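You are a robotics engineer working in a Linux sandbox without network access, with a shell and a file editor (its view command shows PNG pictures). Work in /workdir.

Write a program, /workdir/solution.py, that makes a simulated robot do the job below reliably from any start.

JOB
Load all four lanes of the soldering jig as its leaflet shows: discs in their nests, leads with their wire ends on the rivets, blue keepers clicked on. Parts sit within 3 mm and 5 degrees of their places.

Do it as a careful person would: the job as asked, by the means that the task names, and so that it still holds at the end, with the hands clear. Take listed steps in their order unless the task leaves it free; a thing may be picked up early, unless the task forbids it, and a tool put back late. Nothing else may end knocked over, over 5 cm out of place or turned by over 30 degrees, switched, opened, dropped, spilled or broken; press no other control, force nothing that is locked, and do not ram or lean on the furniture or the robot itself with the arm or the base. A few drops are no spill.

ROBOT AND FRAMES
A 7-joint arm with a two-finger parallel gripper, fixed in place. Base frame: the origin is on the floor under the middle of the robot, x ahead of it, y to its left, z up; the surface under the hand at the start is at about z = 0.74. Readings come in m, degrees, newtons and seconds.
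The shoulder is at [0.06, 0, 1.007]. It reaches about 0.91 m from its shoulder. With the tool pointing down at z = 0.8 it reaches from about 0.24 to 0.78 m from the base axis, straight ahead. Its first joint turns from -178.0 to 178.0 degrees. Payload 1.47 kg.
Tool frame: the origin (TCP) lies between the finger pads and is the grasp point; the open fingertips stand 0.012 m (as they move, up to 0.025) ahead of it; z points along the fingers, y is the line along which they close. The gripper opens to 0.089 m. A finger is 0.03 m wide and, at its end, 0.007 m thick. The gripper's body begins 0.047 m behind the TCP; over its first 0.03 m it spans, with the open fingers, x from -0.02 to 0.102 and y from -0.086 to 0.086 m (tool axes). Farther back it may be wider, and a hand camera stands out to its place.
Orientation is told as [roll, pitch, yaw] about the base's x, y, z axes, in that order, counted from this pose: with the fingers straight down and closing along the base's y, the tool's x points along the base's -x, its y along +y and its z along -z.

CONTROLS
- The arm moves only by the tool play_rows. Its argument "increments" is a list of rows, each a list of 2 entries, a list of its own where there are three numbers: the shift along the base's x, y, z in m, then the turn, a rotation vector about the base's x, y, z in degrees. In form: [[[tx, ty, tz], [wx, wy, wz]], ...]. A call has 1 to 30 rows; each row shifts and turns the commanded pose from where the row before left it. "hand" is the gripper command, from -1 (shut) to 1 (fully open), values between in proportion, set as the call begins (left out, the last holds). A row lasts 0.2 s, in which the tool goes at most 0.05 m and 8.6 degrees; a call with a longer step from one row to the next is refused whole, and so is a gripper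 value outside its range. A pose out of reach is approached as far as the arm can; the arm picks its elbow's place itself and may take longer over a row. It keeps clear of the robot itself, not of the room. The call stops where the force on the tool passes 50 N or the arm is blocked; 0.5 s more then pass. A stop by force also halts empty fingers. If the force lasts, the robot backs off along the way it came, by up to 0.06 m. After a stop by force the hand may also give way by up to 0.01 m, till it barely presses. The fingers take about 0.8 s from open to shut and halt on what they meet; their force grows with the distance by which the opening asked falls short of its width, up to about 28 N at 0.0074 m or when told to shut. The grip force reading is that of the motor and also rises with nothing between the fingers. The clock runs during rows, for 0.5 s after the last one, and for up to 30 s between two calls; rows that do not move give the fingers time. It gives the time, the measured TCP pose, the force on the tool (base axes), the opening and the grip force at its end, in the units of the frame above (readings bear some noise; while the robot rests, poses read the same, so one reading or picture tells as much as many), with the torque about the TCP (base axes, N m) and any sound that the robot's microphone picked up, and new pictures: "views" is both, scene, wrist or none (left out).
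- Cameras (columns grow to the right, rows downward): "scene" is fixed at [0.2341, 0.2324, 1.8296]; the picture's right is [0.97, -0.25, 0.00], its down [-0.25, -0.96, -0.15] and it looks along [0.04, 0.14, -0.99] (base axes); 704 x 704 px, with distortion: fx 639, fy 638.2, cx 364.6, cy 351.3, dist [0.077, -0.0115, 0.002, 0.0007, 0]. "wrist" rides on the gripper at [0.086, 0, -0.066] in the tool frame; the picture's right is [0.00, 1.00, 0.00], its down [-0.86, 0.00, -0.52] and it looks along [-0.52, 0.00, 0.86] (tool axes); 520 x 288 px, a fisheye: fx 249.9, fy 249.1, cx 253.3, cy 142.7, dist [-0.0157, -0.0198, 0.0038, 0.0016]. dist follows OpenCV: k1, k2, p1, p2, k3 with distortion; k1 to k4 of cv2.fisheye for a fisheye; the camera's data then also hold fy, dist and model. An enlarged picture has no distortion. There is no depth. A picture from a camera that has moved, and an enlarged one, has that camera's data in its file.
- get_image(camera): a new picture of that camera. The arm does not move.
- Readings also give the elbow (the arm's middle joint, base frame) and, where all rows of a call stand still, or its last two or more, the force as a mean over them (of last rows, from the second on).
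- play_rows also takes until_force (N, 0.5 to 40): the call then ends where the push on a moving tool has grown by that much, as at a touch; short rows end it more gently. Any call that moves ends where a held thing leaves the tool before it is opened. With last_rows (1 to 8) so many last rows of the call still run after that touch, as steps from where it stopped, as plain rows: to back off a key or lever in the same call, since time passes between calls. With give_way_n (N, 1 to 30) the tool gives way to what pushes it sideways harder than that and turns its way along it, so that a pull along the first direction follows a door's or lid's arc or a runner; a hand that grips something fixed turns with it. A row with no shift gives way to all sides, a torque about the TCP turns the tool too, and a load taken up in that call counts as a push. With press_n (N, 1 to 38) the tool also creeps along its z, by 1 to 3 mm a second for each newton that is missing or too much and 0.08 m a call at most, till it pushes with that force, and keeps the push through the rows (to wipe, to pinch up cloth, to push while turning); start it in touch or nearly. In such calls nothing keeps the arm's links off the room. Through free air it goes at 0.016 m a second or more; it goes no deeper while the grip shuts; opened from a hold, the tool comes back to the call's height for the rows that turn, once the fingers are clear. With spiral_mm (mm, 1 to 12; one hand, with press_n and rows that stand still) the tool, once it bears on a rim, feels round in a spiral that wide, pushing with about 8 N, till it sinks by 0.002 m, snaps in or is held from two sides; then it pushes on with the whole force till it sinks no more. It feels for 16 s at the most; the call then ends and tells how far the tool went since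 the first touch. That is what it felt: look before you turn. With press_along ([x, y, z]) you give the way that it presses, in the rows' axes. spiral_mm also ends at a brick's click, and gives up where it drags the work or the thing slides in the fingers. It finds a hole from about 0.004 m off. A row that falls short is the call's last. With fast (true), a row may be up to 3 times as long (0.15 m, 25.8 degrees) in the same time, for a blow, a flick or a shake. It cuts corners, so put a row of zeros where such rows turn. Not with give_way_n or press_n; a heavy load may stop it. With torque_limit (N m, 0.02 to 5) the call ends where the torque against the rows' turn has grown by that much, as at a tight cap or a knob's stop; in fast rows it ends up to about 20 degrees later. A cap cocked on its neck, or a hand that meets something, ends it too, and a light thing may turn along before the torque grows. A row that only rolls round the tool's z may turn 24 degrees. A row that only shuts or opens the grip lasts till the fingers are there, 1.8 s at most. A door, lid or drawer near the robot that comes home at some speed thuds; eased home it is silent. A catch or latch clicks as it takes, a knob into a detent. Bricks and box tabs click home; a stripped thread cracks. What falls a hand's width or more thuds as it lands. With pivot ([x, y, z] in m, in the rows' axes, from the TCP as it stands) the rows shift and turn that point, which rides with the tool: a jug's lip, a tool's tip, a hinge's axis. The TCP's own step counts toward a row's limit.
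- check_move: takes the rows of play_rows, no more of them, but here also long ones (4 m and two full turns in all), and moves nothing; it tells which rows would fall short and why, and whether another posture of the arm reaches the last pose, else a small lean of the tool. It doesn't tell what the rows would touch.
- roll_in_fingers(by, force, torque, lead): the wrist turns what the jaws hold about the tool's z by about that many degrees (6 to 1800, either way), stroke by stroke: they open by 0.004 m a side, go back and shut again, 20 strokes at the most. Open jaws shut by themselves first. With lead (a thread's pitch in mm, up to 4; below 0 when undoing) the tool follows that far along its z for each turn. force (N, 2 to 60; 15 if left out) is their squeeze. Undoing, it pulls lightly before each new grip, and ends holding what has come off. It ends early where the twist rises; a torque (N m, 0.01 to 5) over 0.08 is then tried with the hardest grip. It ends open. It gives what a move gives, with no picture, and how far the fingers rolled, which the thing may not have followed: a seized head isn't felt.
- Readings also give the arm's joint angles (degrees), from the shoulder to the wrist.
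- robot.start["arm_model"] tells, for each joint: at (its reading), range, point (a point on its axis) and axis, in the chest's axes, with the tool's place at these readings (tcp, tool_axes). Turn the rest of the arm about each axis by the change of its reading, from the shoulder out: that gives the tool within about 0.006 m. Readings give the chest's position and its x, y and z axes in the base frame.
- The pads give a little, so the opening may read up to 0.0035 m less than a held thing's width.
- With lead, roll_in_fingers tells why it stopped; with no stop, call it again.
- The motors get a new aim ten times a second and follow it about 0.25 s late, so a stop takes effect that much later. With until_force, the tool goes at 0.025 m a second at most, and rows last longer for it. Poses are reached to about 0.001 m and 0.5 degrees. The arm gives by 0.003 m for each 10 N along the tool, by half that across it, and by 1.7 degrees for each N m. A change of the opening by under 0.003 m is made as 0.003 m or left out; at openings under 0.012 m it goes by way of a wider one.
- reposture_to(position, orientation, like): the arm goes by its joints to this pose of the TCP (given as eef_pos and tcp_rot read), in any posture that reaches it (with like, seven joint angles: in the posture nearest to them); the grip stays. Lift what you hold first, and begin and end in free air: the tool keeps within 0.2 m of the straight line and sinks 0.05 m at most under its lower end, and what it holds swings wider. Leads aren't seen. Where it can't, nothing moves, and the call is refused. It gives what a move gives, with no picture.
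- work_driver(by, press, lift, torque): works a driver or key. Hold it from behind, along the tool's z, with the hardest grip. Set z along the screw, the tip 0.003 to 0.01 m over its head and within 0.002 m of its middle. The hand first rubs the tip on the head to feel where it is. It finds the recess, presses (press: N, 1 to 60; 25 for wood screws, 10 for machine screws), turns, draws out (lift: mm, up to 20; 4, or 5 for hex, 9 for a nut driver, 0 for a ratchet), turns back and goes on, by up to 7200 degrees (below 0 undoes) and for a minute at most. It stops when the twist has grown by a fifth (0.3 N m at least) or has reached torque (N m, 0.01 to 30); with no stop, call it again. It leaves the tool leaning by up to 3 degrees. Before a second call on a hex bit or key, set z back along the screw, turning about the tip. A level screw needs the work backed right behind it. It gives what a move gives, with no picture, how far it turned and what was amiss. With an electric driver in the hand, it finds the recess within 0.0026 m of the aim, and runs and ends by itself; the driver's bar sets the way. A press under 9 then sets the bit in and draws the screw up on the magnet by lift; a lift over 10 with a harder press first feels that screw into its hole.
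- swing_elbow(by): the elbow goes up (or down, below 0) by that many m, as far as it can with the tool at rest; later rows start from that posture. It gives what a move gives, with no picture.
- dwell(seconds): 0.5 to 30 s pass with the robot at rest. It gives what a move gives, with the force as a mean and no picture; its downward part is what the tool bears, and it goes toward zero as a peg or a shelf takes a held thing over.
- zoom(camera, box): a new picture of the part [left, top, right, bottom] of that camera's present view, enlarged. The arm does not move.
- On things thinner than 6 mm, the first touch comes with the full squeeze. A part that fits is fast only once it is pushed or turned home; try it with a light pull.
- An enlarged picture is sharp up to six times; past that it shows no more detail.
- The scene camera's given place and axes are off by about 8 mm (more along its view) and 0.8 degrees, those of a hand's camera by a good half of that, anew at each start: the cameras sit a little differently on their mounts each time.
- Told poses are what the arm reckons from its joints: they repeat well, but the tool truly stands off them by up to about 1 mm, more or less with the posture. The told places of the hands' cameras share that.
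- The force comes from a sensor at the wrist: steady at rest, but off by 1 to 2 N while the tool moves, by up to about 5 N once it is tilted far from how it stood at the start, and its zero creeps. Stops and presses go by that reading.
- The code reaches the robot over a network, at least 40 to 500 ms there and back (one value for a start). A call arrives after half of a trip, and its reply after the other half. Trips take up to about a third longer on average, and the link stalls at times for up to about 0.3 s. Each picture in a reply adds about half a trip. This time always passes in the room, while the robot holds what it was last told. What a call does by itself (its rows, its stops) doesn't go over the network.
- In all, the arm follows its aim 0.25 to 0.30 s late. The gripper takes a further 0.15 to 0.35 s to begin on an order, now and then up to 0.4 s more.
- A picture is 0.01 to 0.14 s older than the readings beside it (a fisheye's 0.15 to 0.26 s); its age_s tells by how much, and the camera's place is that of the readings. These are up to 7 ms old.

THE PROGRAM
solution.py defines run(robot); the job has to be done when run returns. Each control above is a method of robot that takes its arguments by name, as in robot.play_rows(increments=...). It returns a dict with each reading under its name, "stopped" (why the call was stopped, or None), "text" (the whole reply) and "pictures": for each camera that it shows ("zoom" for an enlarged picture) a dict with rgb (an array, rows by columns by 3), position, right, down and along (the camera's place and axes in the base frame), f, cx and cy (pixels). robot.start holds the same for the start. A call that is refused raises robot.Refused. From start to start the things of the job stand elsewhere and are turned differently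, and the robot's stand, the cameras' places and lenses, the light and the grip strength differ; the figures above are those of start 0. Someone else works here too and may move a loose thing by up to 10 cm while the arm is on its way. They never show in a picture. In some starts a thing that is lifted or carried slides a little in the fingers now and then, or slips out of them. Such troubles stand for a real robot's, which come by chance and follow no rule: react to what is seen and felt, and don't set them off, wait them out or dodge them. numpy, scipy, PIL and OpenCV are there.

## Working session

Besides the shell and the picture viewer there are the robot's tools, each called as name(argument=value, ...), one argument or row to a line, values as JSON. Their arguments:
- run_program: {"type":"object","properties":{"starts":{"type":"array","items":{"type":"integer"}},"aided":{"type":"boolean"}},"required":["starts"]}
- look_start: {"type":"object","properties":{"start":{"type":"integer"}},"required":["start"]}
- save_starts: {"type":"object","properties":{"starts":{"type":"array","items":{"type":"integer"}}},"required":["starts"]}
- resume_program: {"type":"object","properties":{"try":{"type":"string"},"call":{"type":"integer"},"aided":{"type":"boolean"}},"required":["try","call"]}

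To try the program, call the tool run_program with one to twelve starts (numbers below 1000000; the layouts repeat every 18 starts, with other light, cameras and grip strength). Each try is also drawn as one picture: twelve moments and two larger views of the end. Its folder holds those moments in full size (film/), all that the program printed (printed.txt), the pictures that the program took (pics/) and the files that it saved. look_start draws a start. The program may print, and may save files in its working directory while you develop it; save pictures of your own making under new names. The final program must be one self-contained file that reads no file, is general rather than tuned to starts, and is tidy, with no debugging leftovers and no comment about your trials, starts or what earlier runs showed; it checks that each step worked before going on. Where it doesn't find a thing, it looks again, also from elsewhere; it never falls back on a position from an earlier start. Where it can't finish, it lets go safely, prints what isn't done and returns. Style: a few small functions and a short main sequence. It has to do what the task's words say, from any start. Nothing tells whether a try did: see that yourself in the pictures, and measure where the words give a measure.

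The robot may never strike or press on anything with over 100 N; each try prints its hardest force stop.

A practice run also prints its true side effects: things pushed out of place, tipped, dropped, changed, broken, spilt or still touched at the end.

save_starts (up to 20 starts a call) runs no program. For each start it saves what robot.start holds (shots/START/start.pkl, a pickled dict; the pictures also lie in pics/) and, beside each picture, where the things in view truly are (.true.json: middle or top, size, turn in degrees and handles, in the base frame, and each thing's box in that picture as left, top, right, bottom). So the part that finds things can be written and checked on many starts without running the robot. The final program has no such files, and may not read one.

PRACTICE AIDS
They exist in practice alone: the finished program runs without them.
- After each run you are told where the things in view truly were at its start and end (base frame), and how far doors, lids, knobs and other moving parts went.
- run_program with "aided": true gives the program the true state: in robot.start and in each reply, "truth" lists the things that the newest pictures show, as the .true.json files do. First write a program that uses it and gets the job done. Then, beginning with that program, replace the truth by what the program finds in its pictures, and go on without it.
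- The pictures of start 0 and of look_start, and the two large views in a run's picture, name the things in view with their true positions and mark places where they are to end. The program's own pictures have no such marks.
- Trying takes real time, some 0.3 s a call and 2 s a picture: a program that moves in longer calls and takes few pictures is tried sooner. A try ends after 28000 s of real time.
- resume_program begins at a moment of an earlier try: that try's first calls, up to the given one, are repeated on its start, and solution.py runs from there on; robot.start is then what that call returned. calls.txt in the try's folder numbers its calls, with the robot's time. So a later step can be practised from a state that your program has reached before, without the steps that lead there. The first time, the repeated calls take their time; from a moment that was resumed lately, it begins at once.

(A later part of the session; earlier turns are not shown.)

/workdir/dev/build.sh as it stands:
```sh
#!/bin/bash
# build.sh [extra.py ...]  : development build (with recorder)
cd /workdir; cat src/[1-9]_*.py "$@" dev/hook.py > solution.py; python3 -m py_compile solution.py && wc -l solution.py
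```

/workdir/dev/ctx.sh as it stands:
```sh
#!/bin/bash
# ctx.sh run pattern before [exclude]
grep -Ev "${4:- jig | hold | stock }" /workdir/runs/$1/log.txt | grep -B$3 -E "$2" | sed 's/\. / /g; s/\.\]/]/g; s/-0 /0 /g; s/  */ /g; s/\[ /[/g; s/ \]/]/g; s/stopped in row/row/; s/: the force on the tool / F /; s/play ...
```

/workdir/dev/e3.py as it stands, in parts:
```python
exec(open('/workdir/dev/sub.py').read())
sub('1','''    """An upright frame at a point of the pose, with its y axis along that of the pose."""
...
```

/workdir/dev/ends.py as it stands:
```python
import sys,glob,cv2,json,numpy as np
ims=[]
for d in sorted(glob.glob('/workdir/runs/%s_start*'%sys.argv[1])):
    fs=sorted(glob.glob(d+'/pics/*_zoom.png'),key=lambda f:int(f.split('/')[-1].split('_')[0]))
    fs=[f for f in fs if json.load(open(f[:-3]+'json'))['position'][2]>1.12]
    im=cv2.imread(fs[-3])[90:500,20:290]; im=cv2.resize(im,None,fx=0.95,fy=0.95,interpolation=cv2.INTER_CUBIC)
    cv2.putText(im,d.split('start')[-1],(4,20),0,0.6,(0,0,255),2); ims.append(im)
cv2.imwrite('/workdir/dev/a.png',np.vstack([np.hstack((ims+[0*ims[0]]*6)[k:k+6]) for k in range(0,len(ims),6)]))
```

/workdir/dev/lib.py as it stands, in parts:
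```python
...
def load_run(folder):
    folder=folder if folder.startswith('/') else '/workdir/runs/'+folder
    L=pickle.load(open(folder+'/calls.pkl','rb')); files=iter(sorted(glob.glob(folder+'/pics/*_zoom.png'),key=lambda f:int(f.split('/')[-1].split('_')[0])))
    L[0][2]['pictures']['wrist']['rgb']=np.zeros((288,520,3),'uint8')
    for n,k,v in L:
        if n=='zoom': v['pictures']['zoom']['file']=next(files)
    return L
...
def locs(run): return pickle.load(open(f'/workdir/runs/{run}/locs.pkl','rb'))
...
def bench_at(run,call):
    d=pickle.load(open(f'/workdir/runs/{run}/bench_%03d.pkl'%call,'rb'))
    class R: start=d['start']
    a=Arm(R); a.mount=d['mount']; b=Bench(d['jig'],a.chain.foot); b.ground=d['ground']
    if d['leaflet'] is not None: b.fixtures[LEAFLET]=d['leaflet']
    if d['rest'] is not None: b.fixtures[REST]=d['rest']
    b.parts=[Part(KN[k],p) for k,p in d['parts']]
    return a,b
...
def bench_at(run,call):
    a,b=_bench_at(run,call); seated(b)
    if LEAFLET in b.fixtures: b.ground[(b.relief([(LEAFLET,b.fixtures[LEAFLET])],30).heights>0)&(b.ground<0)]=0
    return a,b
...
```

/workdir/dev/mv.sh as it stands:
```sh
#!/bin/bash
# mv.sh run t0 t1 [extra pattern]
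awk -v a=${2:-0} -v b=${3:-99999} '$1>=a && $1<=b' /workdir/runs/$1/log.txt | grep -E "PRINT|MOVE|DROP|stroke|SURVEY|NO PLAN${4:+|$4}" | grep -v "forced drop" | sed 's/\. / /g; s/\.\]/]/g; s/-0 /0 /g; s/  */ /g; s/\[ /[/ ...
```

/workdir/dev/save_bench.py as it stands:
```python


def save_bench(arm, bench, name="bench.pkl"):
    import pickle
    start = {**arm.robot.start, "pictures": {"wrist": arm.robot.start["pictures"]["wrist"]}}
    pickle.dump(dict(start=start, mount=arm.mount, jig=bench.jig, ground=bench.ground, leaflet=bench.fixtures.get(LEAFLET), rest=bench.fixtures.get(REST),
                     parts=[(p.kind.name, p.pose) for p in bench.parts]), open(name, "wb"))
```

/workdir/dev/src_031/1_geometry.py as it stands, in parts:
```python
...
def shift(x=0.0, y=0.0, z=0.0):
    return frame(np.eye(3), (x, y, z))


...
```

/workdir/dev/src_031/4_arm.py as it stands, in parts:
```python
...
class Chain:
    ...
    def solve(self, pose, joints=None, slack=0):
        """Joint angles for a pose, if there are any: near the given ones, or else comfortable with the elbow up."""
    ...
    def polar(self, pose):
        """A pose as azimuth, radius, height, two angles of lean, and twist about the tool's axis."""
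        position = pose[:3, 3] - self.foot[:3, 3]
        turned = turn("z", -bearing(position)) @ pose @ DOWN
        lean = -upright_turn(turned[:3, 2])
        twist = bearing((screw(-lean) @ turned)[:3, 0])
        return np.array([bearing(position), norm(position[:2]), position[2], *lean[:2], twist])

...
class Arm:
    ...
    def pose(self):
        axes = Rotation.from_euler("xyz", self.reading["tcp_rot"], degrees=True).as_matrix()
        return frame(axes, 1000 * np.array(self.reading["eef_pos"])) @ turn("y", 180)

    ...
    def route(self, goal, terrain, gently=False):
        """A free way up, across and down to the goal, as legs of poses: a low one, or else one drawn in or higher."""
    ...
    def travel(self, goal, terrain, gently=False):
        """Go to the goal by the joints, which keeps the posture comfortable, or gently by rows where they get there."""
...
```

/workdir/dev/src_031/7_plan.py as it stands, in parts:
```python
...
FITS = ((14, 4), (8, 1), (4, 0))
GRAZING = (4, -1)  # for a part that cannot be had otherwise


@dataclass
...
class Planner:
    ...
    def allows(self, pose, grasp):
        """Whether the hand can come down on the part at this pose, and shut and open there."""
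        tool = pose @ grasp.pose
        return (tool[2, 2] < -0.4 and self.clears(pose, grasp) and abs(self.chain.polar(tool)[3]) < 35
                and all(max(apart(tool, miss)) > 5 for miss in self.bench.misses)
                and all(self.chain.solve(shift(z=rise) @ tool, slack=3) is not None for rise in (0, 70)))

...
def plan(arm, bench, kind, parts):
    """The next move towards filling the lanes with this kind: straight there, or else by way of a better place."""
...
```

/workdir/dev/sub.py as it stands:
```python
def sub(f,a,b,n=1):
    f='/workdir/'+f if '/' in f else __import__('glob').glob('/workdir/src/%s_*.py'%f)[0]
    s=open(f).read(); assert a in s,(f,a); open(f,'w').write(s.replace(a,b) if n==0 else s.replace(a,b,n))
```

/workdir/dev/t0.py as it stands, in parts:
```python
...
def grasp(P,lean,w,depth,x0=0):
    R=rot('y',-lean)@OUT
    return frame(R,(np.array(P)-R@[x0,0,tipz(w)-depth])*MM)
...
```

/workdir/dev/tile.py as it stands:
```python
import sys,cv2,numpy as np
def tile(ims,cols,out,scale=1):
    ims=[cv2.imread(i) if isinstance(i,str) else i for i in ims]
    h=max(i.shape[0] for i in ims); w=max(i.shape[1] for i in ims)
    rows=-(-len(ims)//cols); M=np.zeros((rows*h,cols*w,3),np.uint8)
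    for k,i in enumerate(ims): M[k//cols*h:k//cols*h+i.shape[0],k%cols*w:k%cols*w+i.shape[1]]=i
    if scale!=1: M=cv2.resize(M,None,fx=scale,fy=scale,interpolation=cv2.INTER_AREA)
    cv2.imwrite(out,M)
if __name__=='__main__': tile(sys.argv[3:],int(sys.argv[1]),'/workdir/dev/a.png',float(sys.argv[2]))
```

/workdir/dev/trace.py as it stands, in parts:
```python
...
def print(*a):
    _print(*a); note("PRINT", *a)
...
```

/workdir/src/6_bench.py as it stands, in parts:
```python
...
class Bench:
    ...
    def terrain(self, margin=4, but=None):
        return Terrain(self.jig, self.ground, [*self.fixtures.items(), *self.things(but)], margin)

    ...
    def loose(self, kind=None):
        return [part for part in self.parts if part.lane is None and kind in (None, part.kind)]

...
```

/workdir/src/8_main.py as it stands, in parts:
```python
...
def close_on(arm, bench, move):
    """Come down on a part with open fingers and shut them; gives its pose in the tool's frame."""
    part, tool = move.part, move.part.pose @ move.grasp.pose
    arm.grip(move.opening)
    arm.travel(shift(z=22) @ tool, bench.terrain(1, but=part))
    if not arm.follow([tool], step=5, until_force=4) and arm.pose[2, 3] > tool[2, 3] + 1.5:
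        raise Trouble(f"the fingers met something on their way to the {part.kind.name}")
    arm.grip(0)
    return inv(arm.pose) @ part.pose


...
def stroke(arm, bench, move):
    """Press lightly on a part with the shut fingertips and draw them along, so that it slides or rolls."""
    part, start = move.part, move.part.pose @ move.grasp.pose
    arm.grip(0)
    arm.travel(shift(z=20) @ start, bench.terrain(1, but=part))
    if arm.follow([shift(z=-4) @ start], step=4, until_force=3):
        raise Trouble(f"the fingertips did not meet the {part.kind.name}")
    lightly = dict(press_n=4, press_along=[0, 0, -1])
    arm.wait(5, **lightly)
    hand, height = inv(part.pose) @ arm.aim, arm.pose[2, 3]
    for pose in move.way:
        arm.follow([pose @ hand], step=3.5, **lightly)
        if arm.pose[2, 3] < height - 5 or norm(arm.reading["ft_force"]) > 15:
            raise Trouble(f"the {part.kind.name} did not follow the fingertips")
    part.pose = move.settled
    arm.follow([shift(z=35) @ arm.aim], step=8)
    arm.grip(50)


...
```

run_program(
  starts=[149,150,151,152,153,154,155,156,157,158,159,160],
)

```text
start 149: the program ran to its end; ended at 1099 s after 560 calls; force stops 0; side effects: none; picture: runs/031_start149/film.png
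truly, at the start (base frame, m): black holder disc middle [0.237, 0.203, 0.751], turned -162.0 degrees; straight holder lead middle [0.471, 0.704, 0.755], turned -92.0 degrees; black holder disc middle [0.394, 0.13, 0.751], turned -147.0 degrees; straight holder lead middle [0.463, 0.625, 0.766], turned -105.0 degrees; black holder disc middle [0.427, 0.067, 0.751], turned 96.0 degrees; straight holder lead middle [0.452, 0.584, 0.766], turned -105.0 degrees; black holder disc middle [0.718, 0.104, 0.751], turned -109.0 degrees; straight holder lead middle [0.437, 0.386, 0.757], turned 8.0 degrees; blue keeper middle [0.61, 0.133, 0.747], turned -63.0 degrees; blue keeper middle [0.51, 0.224, 0.747], turned 165.0 degrees; blue keeper middle [0.49, 0.136, 0.747], turned -55.0 degrees; blue keeper middle [0.324, 0.119, 0.747], turned -120.0 degrees
truly, at the end (base frame, m): black holder disc middle [0.561, 0.329, 0.773], turned 180.0 degrees; straight holder lead middle [0.4, 0.329, 0.77], turned -90.0 degrees; black holder disc middle [0.561, 0.381, 0.773], turned 180.0 degrees; straight holder lead middle [0.4, 0.381, 0.77], turned -90.0 degrees; black holder disc middle [0.561, 0.433, 0.773], turned 180.0 degrees; straight holder lead middle [0.399, 0.277, 0.77], turned -90.0 degrees; black holder disc middle [0.561, 0.277, 0.773], turned 180.0 degrees; straight holder lead middle [0.399, 0.433, 0.77], turned -90.0 degrees; blue keeper middle [0.472, 0.433, 0.785], turned 90.0 degrees; blue keeper middle [0.472, 0.277, 0.785], turned -90.0 degrees; blue keeper middle [0.472, 0.329, 0.785], turned 90.0 degrees; blue keeper middle [0.472, 0.381, 0.785], turned 90.0 degrees
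All four lanes are loaded.
sim 1099 cpu 260 calls 561 pics 104

start 150: the program ran to its end; ended at 943 s after 601 calls; force stops 0; side effects: none; picture: runs/031_start150/film.png
truly, at the start (base frame, m): black holder disc middle [0.718, 0.342, 0.751], turned -59.0 degrees; straight holder lead middle [0.317, 0.435, 0.747], turned 138.0 degrees; black holder disc middle [0.486, 0.086, 0.751], turned 27.0 degrees; straight holder lead middle [0.171, 0.571, 0.761], turned 125.0 degrees; black holder disc middle [0.609, 0.272, 0.751], turned -79.0 degrees; straight holder lead middle [0.234, 0.529, 0.766], turned -46.0 degrees; black holder disc middle [0.54, 0.067, 0.751], turned -34.0 degrees; straight holder lead middle [0.263, 0.498, 0.766], turned -46.0 degrees; blue keeper middle [0.654, 0.333, 0.747], turned -33.0 degrees; blue keeper middle [0.687, 0.395, 0.747], turned 140.0 degrees; blue keeper middle [0.626, 0.193, 0.747], turned 147.0 degrees; blue keeper middle [0.512, 0.142, 0.747], turned 112.0 degrees
truly, at the end (base frame, m): black holder disc middle [0.589, 0.415, 0.773], turned -135.0 degrees; straight holder lead middle [0.366, 0.411, 0.77], turned -45.0 degrees; black holder disc middle [0.552, 0.452, 0.773], turned -135.0 degrees; straight holder lead middle [0.402, 0.375, 0.77], turned -45.0 degrees; black holder disc middle [0.516, 0.488, 0.773], turned -135.0 degrees; straight holder lead middle [0.439, 0.339, 0.77], turned -45.0 degrees; black holder disc middle [0.479, 0.525, 0.773], turned -135.0 degrees; straight holder lead middle [0.476, 0.302, 0.77], turned -45.0 degrees; blue keeper middle [0.453, 0.426, 0.785], turned 135.0 degrees; blue keeper middle [0.527, 0.353, 0.785], turned 135.0 degrees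; blue keeper middle [0.416, 0.463, 0.785], turned 135.0 degrees; blue keeper middle [0.49, 0.39, 0.785], turned 135.0 degrees; leaflet middle [0.549, 0.662, 0.873], turned -33.0 degrees; lead rest middle [0.194, 0.519, 0.754], turned -46.0 degrees
Setback: the disc slipped out of the fingers.
Setback: the keeper slipped out of the fingers.
All four lanes are loaded.
sim 943 cpu 207 calls 602 pics 126

start 151: the program ran to its end; ended at 1045 s after 588 calls; force stops 0; side effects: none; picture: runs/031_start151/film.png
truly, at the start (base frame, m): black holder disc middle [0.564, -0.187, 0.751], turned -140.0 degrees; straight holder lead middle [0.378, 0.248, 0.766], turned -89.0 degrees; black holder disc middle [0.687, -0.281, 0.751], turned -55.0 degrees; straight holder lead middle [0.379, 0.206, 0.766], turned -89.0 degrees; black holder disc middle [0.379, -0.318, 0.751], turned -35.0 degrees; straight holder lead middle [0.38, 0.164, 0.766], turned -89.0 degrees; black holder disc middle [0.455, -0.287, 0.751], turned -143.0 degrees; straight holder lead middle [0.371, 0.0, 0.757], turned -23.0 degrees; blue keeper middle [0.462, -0.215, 0.747], turned 158.0 degrees; blue keeper middle [0.243, -0.239, 0.747], turned 69.0 degrees; blue keeper middle [0.53, -0.256, 0.747], turned 111.0 degrees; blue keeper middle [0.373, -0.235, 0.747], turned -135.0 degrees; lead rest middle [0.344, 0.184, 0.754], turned -89.0 degrees
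truly, at the end (base frame, m): black holder disc middle [0.56, -0.018, 0.773], turned 180.0 degrees; straight holder lead middle [0.4, -0.123, 0.77], turned -90.0 degrees; black holder disc middle [0.56, -0.123, 0.773], turned -180.0 degrees; straight holder lead middle [0.4, -0.07, 0.77], turned -90.0 degrees; black holder disc middle [0.561, -0.071, 0.773], turned -180.0 degrees; straight holder lead middle [0.4, -0.018, 0.77], turned -90.0 degrees; black holder disc middle [0.561, 0.034, 0.773], turned -180.0 degrees; straight holder lead middle [0.4, 0.033, 0.77], turned -90.0 degrees; blue keeper middle [0.472, -0.019, 0.785], turned 90.0 degrees; blue keeper middle [0.472, -0.071, 0.785], turned 90.0 degrees; blue keeper middle [0.472, 0.033, 0.785], turned 90.0 degrees; blue keeper middle [0.472, -0.123, 0.785], turned -90.0 degrees; leaflet middle [0.746, 0.041, 0.873], turned -89.0 degrees; lead rest middle [0.344, 0.184, 0.754], turned -89.0 degrees
Setback: there is no free way for the arm.
Setback: there is no free way for the arm.
Setback: the keeper could not be lifted cleanly.
All four lanes are loaded.
sim 1045 cpu 248 calls 589 pics 124

start 152: the program ran to its end; ended at 1010 s after 556 calls; force stops 0; side effects: none; picture: runs/031_start152/film.png
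truly, at the start (base frame, m): black holder disc middle [0.717, 0.306, 0.751], turned -153.0 degrees; straight holder lead middle [0.252, 0.763, 0.747], turned -43.0 degrees; black holder disc middle [0.598, 0.388, 0.751], turned 64.0 degrees; straight holder lead middle [0.275, 0.674, 0.766], turned -39.0 degrees; black holder disc middle [0.519, 0.289, 0.751], turned 172.0 degrees; straight holder lead middle [0.308, 0.647, 0.766], turned -39.0 degrees; black holder disc middle [0.732, 0.4, 0.751], turned 40.0 degrees; straight holder lead middle [0.34, 0.621, 0.766], turned -39.0 degrees; blue keeper middle [0.634, 0.234, 0.747], turned 4.0 degrees; blue keeper middle [0.513, 0.166, 0.747], turned 167.0 degrees; blue keeper middle [0.629, 0.339, 0.747], turned 37.0 degrees; blue keeper middle [0.577, 0.188, 0.747], turned -94.0 degrees
truly, at the end (base frame, m): black holder disc middle [0.48, 0.596, 0.773], turned -135.0 degrees; straight holder lead middle [0.366, 0.483, 0.77], turned -45.0 degrees; black holder disc middle [0.553, 0.523, 0.773], turned -135.0 degrees; straight holder lead middle [0.476, 0.372, 0.77], turned -45.0 degrees; black holder disc middle [0.516, 0.559, 0.773], turned -135.0 degrees; straight holder lead middle [0.403, 0.446, 0.77], turned -45.0 degrees; black holder disc middle [0.59, 0.486, 0.773], turned -135.0 degrees; straight holder lead middle [0.44, 0.409, 0.77], turned -45.0 degrees; blue keeper middle [0.527, 0.424, 0.785], turned 135.0 degrees; blue keeper middle [0.49, 0.46, 0.785], turned 135.0 degrees; blue keeper middle [0.416, 0.534, 0.785], turned 135.0 degrees; blue keeper middle [0.453, 0.497, 0.785], turned 135.0 degrees
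All four lanes are loaded.
sim 1009 cpu 176 calls 557 pics 102

start 153: the program ran to its end; ended at 1024 s after 506 calls; force stops 0; side effects: none; picture: runs/031_start153/film.png
truly, at the start (base frame, m): black holder disc middle [0.588, 0.231, 0.751], turned -67.0 degrees; straight holder lead middle [0.395, 0.471, 0.765], turned -23.0 degrees; black holder disc middle [0.574, 0.296, 0.751], turned -128.0 degrees; straight holder lead middle [0.145, 0.657, 0.747], turned 138.0 degrees; black holder disc middle [0.673, 0.37, 0.751], turned 117.0 degrees; straight holder lead middle [0.227, 0.531, 0.766], turned -40.0 degrees; black holder disc middle [0.626, 0.341, 0.751], turned 62.0 degrees; straight holder lead middle [0.259, 0.504, 0.766], turned -40.0 degrees; blue keeper middle [0.455, 0.261, 0.747], turned -143.0 degrees; blue keeper middle [0.679, 0.293, 0.747], turned 11.0 degrees; blue keeper middle [0.44, 0.156, 0.747], turned -180.0 degrees; blue keeper middle [0.484, 0.215, 0.747], turned -30.0 degrees; lead rest middle [0.189, 0.518, 0.754], turned -40.0 degrees; yellow tray middle [-0.06, 0.697, 0.755], turned -45.0 degrees
truly, at the end (base frame, m): black holder disc middle [0.517, 0.487, 0.773], turned -135.0 degrees; straight holder lead middle [0.33, 0.448, 0.77], turned -45.0 degrees; black holder disc middle [0.554, 0.45, 0.773], turned -135.0 degrees; straight holder lead middle [0.441, 0.337, 0.77], turned -45.0 degrees; black holder disc middle [0.444, 0.56, 0.773], turned -135.0 degrees; straight holder lead middle [0.367, 0.41, 0.77], turned -45.0 degrees; black holder disc middle [0.48, 0.524, 0.773], turned -135.0 degrees; straight holder lead middle [0.404, 0.374, 0.77], turned -45.0 degrees; blue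 keeper middle [0.418, 0.462, 0.785], turned 135.0 degrees; blue keeper middle [0.381, 0.499, 0.785], turned 135.0 degrees; blue keeper middle [0.455, 0.425, 0.785], turned 135.0 degrees; blue keeper middle [0.491, 0.388, 0.785], turned 135.0 degrees
All four lanes are loaded.
sim 1023 cpu 198 calls 507 pics 98

start 154: the program ran to its end; ended at 1079 s after 583 calls; force stops 0; side effects: none; picture: runs/031_start154/film.png
truly, at the start (base frame, m): black holder disc middle [0.611, -0.28, 0.751], turned 109.0 degrees; straight holder lead middle [0.453, 0.308, 0.766], turned -90.0 degrees; black holder disc middle [0.419, -0.223, 0.751], turned 175.0 degrees; straight holder lead middle [0.472, 0.365, 0.747], turned 85.0 degrees; black holder disc middle [0.375, -0.144, 0.751], turned 101.0 degrees; straight holder lead middle [0.453, 0.224, 0.766], turned -90.0 degrees; black holder disc middle [0.529, -0.286, 0.751], turned -112.0 degrees; straight holder lead middle [0.431, 0.13, 0.752], turned 81.0 degrees; blue keeper middle [0.426, -0.164, 0.747], turned -113.0 degrees; blue keeper middle [0.538, -0.233, 0.747], turned 7.0 degrees; blue keeper middle [0.555, -0.168, 0.747], turned -61.0 degrees; blue keeper middle [0.311, -0.249, 0.747], turned 71.0 degrees; lead rest middle [0.417, 0.245, 0.754], turned -90.0 degrees
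truly, at the end (base frame, m): black holder disc middle [0.61, 0.083, 0.773], turned 180.0 degrees; straight holder lead middle [0.45, -0.073, 0.77], turned -90.0 degrees; black holder disc middle [0.61, -0.021, 0.773], turned -180.0 degrees; straight holder lead middle [0.449, 0.031, 0.77], turned -90.0 degrees; black holder disc middle [0.61, -0.073, 0.773], turned -180.0 degrees; straight holder lead middle [0.45, -0.021, 0.77], turned -90.0 degrees; black holder disc middle [0.611, 0.031, 0.773], turned -180.0 degrees; straight holder lead middle [0.45, 0.084, 0.77], turned -90.0 degrees; blue keeper middle [0.522, -0.073, 0.785], turned -90.0 degrees; blue keeper middle [0.522, 0.083, 0.785], turned 90.0 degrees; blue keeper middle [0.522, -0.021, 0.785], turned 90.0 degrees; blue keeper middle [0.522, 0.031, 0.785], turned 90.0 degrees; leaflet middle [0.777, -0.029, 0.873], turned -88.0 degrees; lead rest middle [0.417, 0.245, 0.754], turned -90.0 degrees
Setback: the disc slipped out of the fingers.
Setback: the keeper slipped out of the fingers.
All four lanes are loaded.
sim 1078 cpu 227 calls 584 pics 124

start 155: the program ran to its end; ended at 862 s after 474 calls; force stops 0; side effects: none; picture: runs/031_start155/film.png
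truly, at the start (base frame, m): black holder disc middle [0.603, 0.407, 0.751], turned 5.0 degrees; straight holder lead middle [0.134, 0.676, 0.766], turned -64.0 degrees; black holder disc middle [0.644, 0.361, 0.751], turned 116.0 degrees; straight holder lead middle [0.153, 0.638, 0.766], turned -64.0 degrees; black holder disc middle [0.47, 0.227, 0.751], turned 119.0 degrees; straight holder lead middle [0.172, 0.601, 0.766], turned -64.0 degrees; black holder disc middle [0.456, 0.562, 0.751], turned -48.0 degrees; straight holder lead middle [0.284, 0.508, 0.757], turned -39.0 degrees; blue keeper middle [0.433, 0.289, 0.747], turned -143.0 degrees; blue keeper middle [0.378, 0.223, 0.747], turned 24.0 degrees; blue keeper middle [0.399, 0.137, 0.747], turned -168.0 degrees; blue keeper middle [0.499, 0.324, 0.747], turned -87.0 degrees
truly, at the end (base frame, m): black holder disc middle [0.446, 0.488, 0.773], turned -135.0 degrees; straight holder lead middle [0.37, 0.337, 0.77], turned -45.0 degrees; black holder disc middle [0.373, 0.562, 0.773], turned -135.0 degrees; straight holder lead middle [0.296, 0.411, 0.77], turned -45.0 degrees; black holder disc middle [0.409, 0.525, 0.773], turned -135.0 degrees; straight holder lead middle [0.332, 0.374, 0.77], turned -45.0 degrees; black holder disc middle [0.482, 0.451, 0.773], turned -135.0 degrees; straight holder lead middle [0.259, 0.448, 0.77], turned -45.0 degrees; blue keeper middle [0.347, 0.462, 0.785], turned 135.0 degrees; blue keeper middle [0.421, 0.388, 0.785], turned 135.0 degrees; blue keeper middle [0.384, 0.425, 0.785], turned 135.0 degrees; blue keeper middle [0.31, 0.499, 0.785], turned 135.0 degrees
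All four lanes are loaded.
sim 861 cpu 249 calls 474 pics 94

start 156: the program ran to its end; ended at 1074 s after 560 calls; force stops 0; side effects: none; picture: runs/031_start156/film.png
truly, at the start (base frame, m): black holder disc middle [0.325, -0.307, 0.751], turned -90.0 degrees; straight holder lead middle [0.465, 0.244, 0.766], turned -81.0 degrees; black holder disc middle [0.597, -0.247, 0.751], turned -82.0 degrees; straight holder lead middle [0.471, 0.203, 0.766], turned -81.0 degrees; black holder disc middle [0.387, -0.353, 0.751], turned -149.0 degrees; straight holder lead middle [0.477, 0.161, 0.766], turned -81.0 degrees; black holder disc middle [0.538, -0.356, 0.751], turned -75.0 degrees; straight holder lead middle [0.481, 0.067, 0.749], turned 106.0 degrees; blue keeper middle [0.542, -0.294, 0.747], turned 21.0 degrees; blue keeper middle [0.658, -0.087, 0.747], turned 96.0 degrees; blue keeper middle [0.39, -0.243, 0.747], turned 11.0 degrees; blue keeper middle [0.648, -0.276, 0.747], turned 14.0 degrees
truly, at the end (base frame, m): black holder disc middle [0.611, -0.12, 0.773], turned -180.0 degrees; straight holder lead middle [0.45, -0.172, 0.77], turned -90.0 degrees; black holder disc middle [0.611, -0.017, 0.773], turned -180.0 degrees; straight holder lead middle [0.45, -0.12, 0.77], turned -90.0 degrees; black holder disc middle [0.61, -0.172, 0.773], turned -180.0 degrees; straight holder lead middle [0.45, -0.069, 0.77], turned -90.0 degrees; black holder disc middle [0.61, -0.068, 0.773], turned 180.0 degrees; straight holder lead middle [0.45, -0.016, 0.77], turned -90.0 degrees; blue keeper middle [0.522, -0.069, 0.785], turned 90.0 degrees; blue keeper middle [0.522, -0.173, 0.785], turned 90.0 degrees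; blue keeper middle [0.522, -0.121, 0.785], turned 90.0 degrees; blue keeper middle [0.522, -0.017, 0.785], turned 90.0 degrees
Setback: the disc could not be lifted cleanly.
All four lanes are loaded.
sim 1073 cpu 221 calls 561 pics 112

start 157: the program ran to its end; ended at 845 s after 489 calls; force stops 0; side effects: none; picture: runs/031_start157/film.png
truly, at the start (base frame, m): black holder disc middle [0.617, -0.179, 0.751], turned -53.0 degrees; straight holder lead middle [0.457, 0.258, 0.766], turned -90.0 degrees; black holder disc middle [0.612, -0.243, 0.751], turned -137.0 degrees; straight holder lead middle [0.436, 0.317, 0.747], turned 90.0 degrees; black holder disc middle [0.499, -0.21, 0.751], turned -20.0 degrees; straight holder lead middle [0.456, 0.174, 0.766], turned -90.0 degrees; black holder disc middle [0.525, -0.267, 0.751], turned -108.0 degrees; straight holder lead middle [0.435, -0.012, 0.755], turned 156.0 degrees; blue keeper middle [0.306, -0.254, 0.747], turned 163.0 degrees; blue keeper middle [0.305, -0.333, 0.747], turned 153.0 degrees; blue keeper middle [0.372, -0.287, 0.747], turned -15.0 degrees; blue keeper middle [0.628, -0.31, 0.747], turned -150.0 degrees; lead rest middle [0.421, 0.196, 0.754], turned -90.0 degrees
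truly, at the end (base frame, m): black holder disc middle [0.611, -0.123, 0.773], turned 179.0 degrees; straight holder lead middle [0.45, -0.019, 0.77], turned -90.0 degrees; black holder disc middle [0.61, 0.033, 0.773], turned 180.0 degrees; straight holder lead middle [0.45, 0.034, 0.77], turned -90.0 degrees; black holder disc middle [0.611, -0.071, 0.773], turned -180.0 degrees; straight holder lead middle [0.45, -0.071, 0.77], turned -90.0 degrees; black holder disc middle [0.61, -0.019, 0.773], turned -180.0 degrees; straight holder lead middle [0.45, -0.122, 0.77], turned -90.0 degrees; blue keeper middle [0.522, -0.019, 0.785], turned 90.0 degrees; blue keeper middle [0.522, 0.033, 0.785], turned 90.0 degrees; blue keeper middle [0.522, -0.071, 0.785], turned 90.0 degrees; blue keeper middle [0.522, -0.123, 0.785], turned 90.0 degrees
All four lanes are loaded.
sim 844 cpu 156 calls 490 pics 96

start 158: the program ran to its end; ended at 865 s after 493 calls; force stops 0; side effects: none; picture: runs/031_start158/film.png
truly, at the start (base frame, m): black holder disc middle [0.399, 0.057, 0.751], turned 65.0 degrees; straight holder lead middle [0.147, 0.57, 0.766], turned -44.0 degrees; black holder disc middle [0.724, 0.376, 0.751], turned -5.0 degrees; straight holder lead middle [0.106, 0.654, 0.747], turned -48.0 degrees; black holder disc middle [0.615, 0.407, 0.751], turned 108.0 degrees; straight holder lead middle [0.208, 0.512, 0.766], turned -44.0 degrees; black holder disc middle [0.531, 0.291, 0.751], turned 19.0 degrees; straight holder lead middle [0.238, 0.482, 0.766], turned -44.0 degrees; blue keeper middle [0.367, 0.107, 0.747], turned 100.0 degrees; blue keeper middle [0.414, 0.202, 0.747], turned 146.0 degrees; blue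 keeper middle [0.611, 0.252, 0.747], turned -157.0 degrees; blue keeper middle [0.476, 0.246, 0.747], turned -46.0 degrees
truly, at the end (base frame, m): black holder disc middle [0.444, 0.488, 0.773], turned -135.0 degrees; straight holder lead middle [0.368, 0.339, 0.77], turned -45.0 degrees; black holder disc middle [0.518, 0.415, 0.773], turned -134.0 degrees; straight holder lead middle [0.294, 0.412, 0.77], turned -45.0 degrees; black holder disc middle [0.408, 0.525, 0.773], turned -135.0 degrees; straight holder lead middle [0.405, 0.303, 0.77], turned -45.0 degrees; black holder disc middle [0.481, 0.451, 0.773], turned -135.0 degrees; straight holder lead middle [0.331, 0.375, 0.77], turned -45.0 degrees; blue keeper middle [0.456, 0.353, 0.785], turned 135.0 degrees; blue keeper middle [0.419, 0.39, 0.785], turned 135.0 degrees; blue keeper middle [0.346, 0.463, 0.785], turned 135.0 degrees; blue keeper middle [0.383, 0.426, 0.785], turned 135.0 degrees
All four lanes are loaded.
sim 864 cpu 216 calls 494 pics 96

start 159: the program ran to its end; ended at 1095 s after 616 calls; force stops 0; side effects: none; picture: runs/031_start159/film.png
truly, at the start (base frame, m): black holder disc middle [0.721, 0.238, 0.751], turned 10.0 degrees; straight holder lead middle [0.294, 0.506, 0.766], turned -44.0 degrees; black holder disc middle [0.514, 0.064, 0.751], turned -45.0 degrees; straight holder lead middle [0.237, 0.552, 0.747], turned 142.0 degrees; black holder disc middle [0.621, 0.153, 0.751], turned -16.0 degrees; straight holder lead middle [0.355, 0.448, 0.766], turned -44.0 degrees; black holder disc middle [0.591, 0.054, 0.751], turned 119.0 degrees; straight holder lead middle [0.444, 0.433, 0.753], turned 150.0 degrees; blue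 keeper middle [0.752, 0.332, 0.747], turned -58.0 degrees; blue keeper middle [0.791, 0.253, 0.747], turned -49.0 degrees; blue keeper middle [0.701, 0.155, 0.747], turned -97.0 degrees; blue keeper middle [0.794, 0.166, 0.747], turned 161.0 degrees; lead rest middle [0.315, 0.437, 0.754], turned -44.0 degrees
truly, at the end (base frame, m): black holder disc middle [0.66, 0.344, 0.773], turned -137.0 degrees; straight holder lead middle [0.546, 0.231, 0.77], turned -45.0 degrees; black holder disc middle [0.586, 0.417, 0.773], turned -135.0 degrees; straight holder lead middle [0.51, 0.268, 0.77], turned -45.0 degrees; black holder disc middle [0.623, 0.381, 0.773], turned -135.0 degrees; straight holder lead middle [0.473, 0.305, 0.77], turned -45.0 degrees; black holder disc middle [0.549, 0.454, 0.773], turned -135.0 degrees; straight holder lead middle [0.436, 0.342, 0.77], turned -45.0 degrees; blue keeper middle [0.524, 0.356, 0.785], turned 135.0 degrees; blue keeper middle [0.487, 0.392, 0.785], turned 135.0 degrees; blue keeper middle [0.561, 0.319, 0.785], turned 135.0 degrees; blue keeper middle [0.598, 0.282, 0.785], turned 135.0 degrees
Setback: the disc slipped out of the fingers.
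Setback: the disc slipped out of the fingers.
Setback: the disc slipped out of the fingers.
All four lanes are loaded.
sim 1094 cpu 317 calls 617 pics 128

start 160: the program ran to its end; ended at 1071 s after 552 calls; force stops 0; side effects: none; picture: runs/031_start160/film.png
truly, at the start (base frame, m): black holder disc middle [0.491, 0.281, 0.751], turned 129.0 degrees; straight holder lead middle [0.138, 0.573, 0.766], turned -45.0 degrees; black holder disc middle [0.464, 0.233, 0.751], turned -179.0 degrees; straight holder lead middle [0.167, 0.544, 0.766], turned -45.0 degrees; black holder disc middle [0.697, 0.368, 0.751], turned -69.0 degrees; straight holder lead middle [0.197, 0.514, 0.766], turned -45.0 degrees; black holder disc middle [0.578, 0.33, 0.751], turned 170.0 degrees; straight holder lead middle [0.327, 0.504, 0.754], turned 124.0 degrees; blue keeper middle [0.475, 0.129, 0.747], turned 61.0 degrees; blue keeper middle [0.405, 0.085, 0.747], turned -4.0 degrees; blue keeper middle [0.399, 0.171, 0.747], turned 16.0 degrees; blue keeper middle [0.603, 0.245, 0.747], turned -106.0 degrees
truly, at the end (base frame, m): black holder disc middle [0.482, 0.453, 0.773], turned -135.0 degrees; straight holder lead middle [0.331, 0.375, 0.77], turned -45.0 degrees; black holder disc middle [0.446, 0.489, 0.773], turned -135.0 degrees; straight holder lead middle [0.368, 0.339, 0.77], turned -45.0 degrees; black holder disc middle [0.518, 0.416, 0.773], turned -135.0 degrees; straight holder lead middle [0.405, 0.302, 0.77], turned -45.0 degrees; black holder disc middle [0.409, 0.526, 0.773], turned -134.0 degrees; straight holder lead middle [0.295, 0.413, 0.77], turned -45.0 degrees; blue keeper middle [0.383, 0.426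, 0.785], turned 135.0 degrees; blue keeper middle [0.419, 0.39, 0.785], turned 135.0 degrees; blue keeper middle [0.456, 0.353, 0.785], turned 135.0 degrees; blue keeper middle [0.346, 0.463, 0.785], turned 135.0 degrees
Setback: the disc could not be lifted cleanly.
All four lanes are loaded.
sim 1069 cpu 205 calls 552 pics 110
```

```bash
cd /workdir; python3 dev/ends.py 031; grep -h CAL runs/031_*/log.txt | awk '{printf "%s %s | ", $(NF-1), $NF}'; echo; dev/ctx.sh 031_start151 "no free way" 5 " stock "; dev/mv.sh 031_start151 | grep -B1 -A3 '!!'; dev/mv.sh 031_start159 | grep -B1 -A2 '!!'
```

```text
740.3] 0.12 | 740.6] 44.93 | 739.9] 0.08 | 740.5] 45.04 | 740.5] 45.12 | 739.8] 0.01 | 739.9] 45.06 | 739.9] 0.05 | 740.2] 0.06 | ] 44.94 | 740.6] 44.97 | ] 44.95 | 
 740.1 call 426  {'press_n': 32} None [0.4732, -0.0708, 0.8197] [-12.2, 2.6, 31.7] snap
 741.4 MOVE keeper c5.1 o14 lane None t90>0 pick [386 -2 -15 172] put [525 0 -47 0] from [-91 -197 6] to [19 -280]
 749.6 examine #433 keeper [0 -0.1 0.3] [-0.6 0 0] tilt 89 like 0.66
 749.6 jig [0 0 0] [0 0 0]
 749.6 MOVE keeper c5.1 o14 lane None t89>0 pick [385 -2 -15 171] put [525 0 -47 0] from [-91 -197 6] to [50 -233]
 770.4 !! there is no free way for the arm.
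 784.1 SURVEY #445 LLLLKKKkDDDD
 784.1 MOVE keeper c4.8 o14 lane None t89>0 pick [391 -2 -15 171] put [521 0 -47 0] from [-91 -197 6] to [19 -280]
 805.7 examine #451 keeper [0 0.5 0] [0.5 0 0] tilt 89 like 0.66
 805.7 jig [0 0 0] [0 0 0]
 805.7 MOVE keeper c4.8 o14 lane None t89>0 pick [391 -2 -15 172] put [521 0 -47 0] from [-91 -197 6] to [30 -265]
 822.6 !! there is no free way for the arm.
 749.6 MOVE keeper c5.1 o14 lane None t89>0 from [-91 -197 6] to [50 -233]
 770.4 !! there is no free way for the arm.
 784.1 SURVEY #445 LLLLKKKkDDDD
 784.1 MOVE keeper c4.8 o14 lane None t89>0 from [-91 -197 6] to [19 -280]
 805.7 MOVE keeper c4.8 o14 lane None t89>0 from [-91 -197 6] to [30 -265]
 822.6 !! there is no free way for the arm.
 836.8 SURVEY #463 LLLLKKKkDDDD
 836.8 MOVE keeper c1.2 o14 lane None t89>89 from [-91 -197 6] to [25 -285]
 852.8 MOVE keeper c1.2 o14 lane None t90>89 from [-91 -197 6] to [47 -253]
 862.5 !! the keeper could not be lifted cleanly.
 874.8 SURVEY #487 LLLLKKKDDDDk
 874.8 MOVE keeper c1.2 o14 lane None t89>89 from [-175 -203 6] to [25 -285]
 888.1 MOVE keeper c1.2 o14 lane None t89>89 from [-176 -202 6] to [25 -285]
 103.0 MOVE disc c1.3 o14 lane 26 t0>0 from [59 -198 0] to [85 25]
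 114.9 !! the disc slipped out of the fingers.
 126.4 SURVEY #88 llllkkkkDddd
 141.8 MOVE disc c0.0 o14 lane 26 t0>0 from [-213 -177 0] to [85 25]
--
 218.2 MOVE disc c4.8 o14 lane None t154>0 from [65 -171 11] to [-84 -160]
 239.9 !! the disc slipped out of the fingers.
 251.2 SURVEY #166 llllkkkkDDDd
 266.0 MOVE disc c0.0 o14 lane -78 t0>0 from [-17 -159 0] to [85 -77]
 282.2 !! the disc slipped out of the fingers.
 375.8 SURVEY #209 llllkkkkDDDd
 382.8 MOVE disc c0.7 o14 lane -78 t17>0 from [88 -76 25] to [85 -77]
```

View /workdir/dev/a.png

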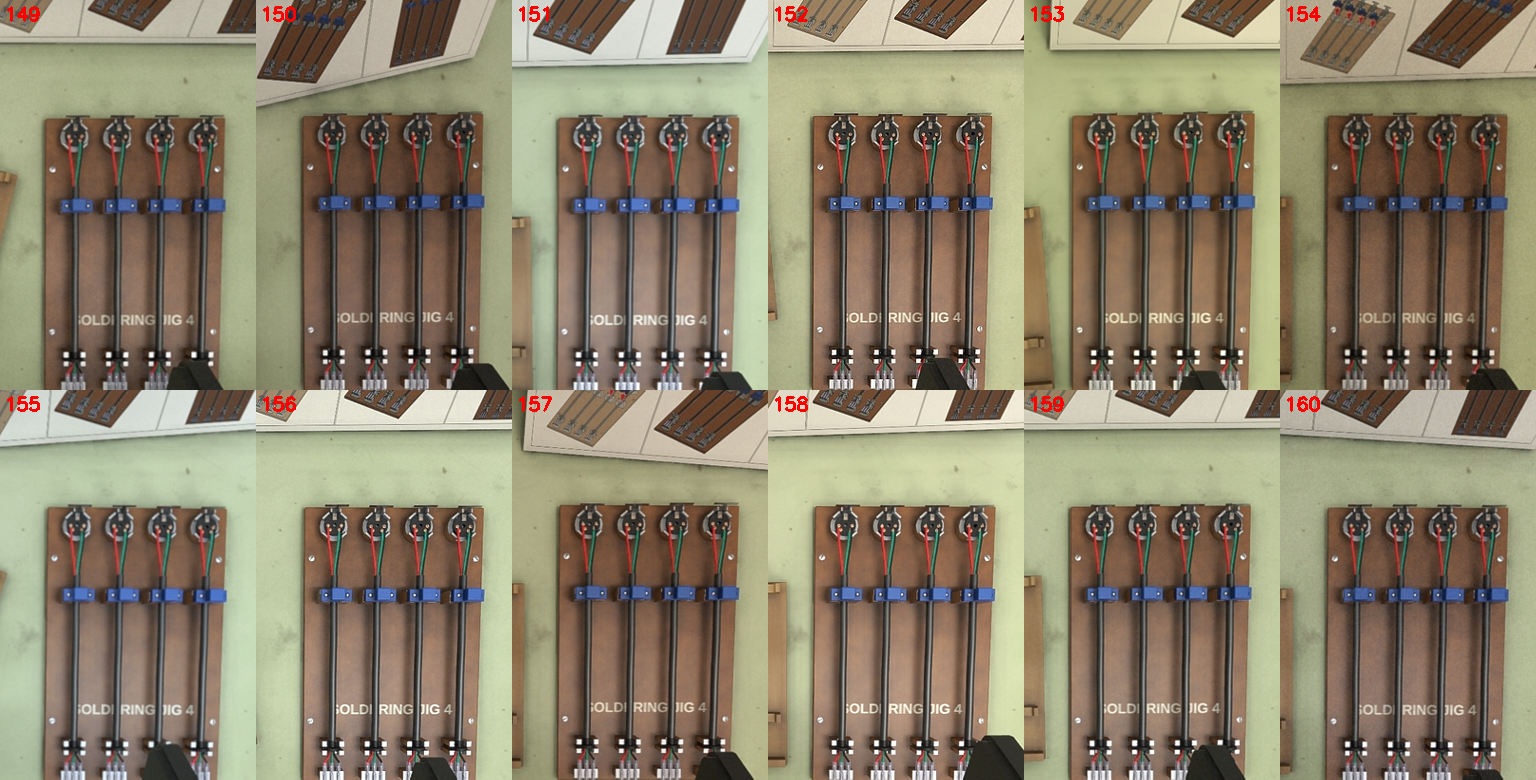

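```bash
cd /workdir; cat > dev/q1.py <<'E'
exec(open('/workdir/dev/lib.py').read())
r='031_start151'; a,b=bench_at(r,446); L=load_run(r)
a.reading=L[450][2]; a.aim=a.pose; a.reading={**a.reading,'width':0.03}
p=b.loose()[0]; p.pose=[e for e in locs(r) if e['call']==451][-1]['pose']
m=plan(a,b,KEEPER,[p]); tool=p.pose@m.grasp.pose
print(a.chain.polar(tool),a.chain.polar(a.aim),a.reading['joint angles'],m.grasp.cost)
for z in (0,22,50,70,100,150,200): print(z,a.chain.solve(shift(z=z)@tool,slack=3),a.chain.solve(shift(z=z)@tool))
print(a.route(shift(z=22)@tool,b.terrain(1,but=p)) is not None)
E
export OMP_NUM_THREADS=1 OPENBLAS_NUM_THREADS=1; python3 dev/q1.py; sed -n '/^433:/,/^440:/p' runs/031_start151/calls.txt
```

```text
[-36.64 385.44 768.72  -2.25 -14.83 171.39] [-36.34 371.81 843.6   -2.44 -14.8  170.64] [-33.6, -13.9, -2.9, 160.0, -9.2, 19.3, -162.5] 5.125
0 [ -17.58    5.2   -19.82  158.44   -9.87    1.84 -162.  ] [ -13.28    5.33  -23.26  158.53   -5.95    1.75 -165.  ]
22 None None
50 [ -32.11   -6.36   -5.32  158.19  -10.84   13.52 -162.  ] [ -42.88   -6.42    6.29  158.31   -6.65   13.33 -165.  ]
70 [ -29.41  -10.41   -7.86  157.56  -11.05   18.2  -162.  ] [ -37.02  -10.35    0.44  157.66   -6.92   17.99 -165.  ]
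100 [ -27.24  -15.81   -9.68  156.04  -11.3    25.12 -162.  ] [ -33.75  -15.66   -2.63  156.15   -7.15   24.83 -165.  ]
150 [ -25.03  -22.89  -10.98  152.16  -11.46   36.03 -162.  ] [ -31.04  -22.6    -4.85  152.28   -7.42   35.65 -165.  ]
200 [ -23.21  -27.59  -11.58  146.81  -11.42   46.03 -162.  ] [ -29.25  -27.2    -5.93  146.94   -7.55   45.58 -165.  ]
False
```

```bash
cd /workdir; python3 - <<'E'
exec(open('/workdir/dev/sub.py').read())
sub('7','for rise in (0, 70)))','for rise in (0, APPROACH, 70)))')
sub('7','''GRAZING = (4, -1)  # for a part that cannot be had otherwise
''','''GRAZING = (4, -1)  # for a part that cannot be had otherwise
APPROACH = 22  # from this height the hand comes straight down on a part
''')
sub('8','arm.travel(shift(z=22) @ tool,','arm.travel(shift(z=APPROACH) @ tool,')
sub('8','arm.travel(shift(z=20) @ start,','arm.travel(shift(z=APPROACH) @ start,')
E
awk 'length>120 {print FILENAME":"FNR": "length}' src/*.py; dev/build.sh dev/save_bench.py dev/trace.py; cp -r src dev/src_032
```

```text
1741 solution.py
```

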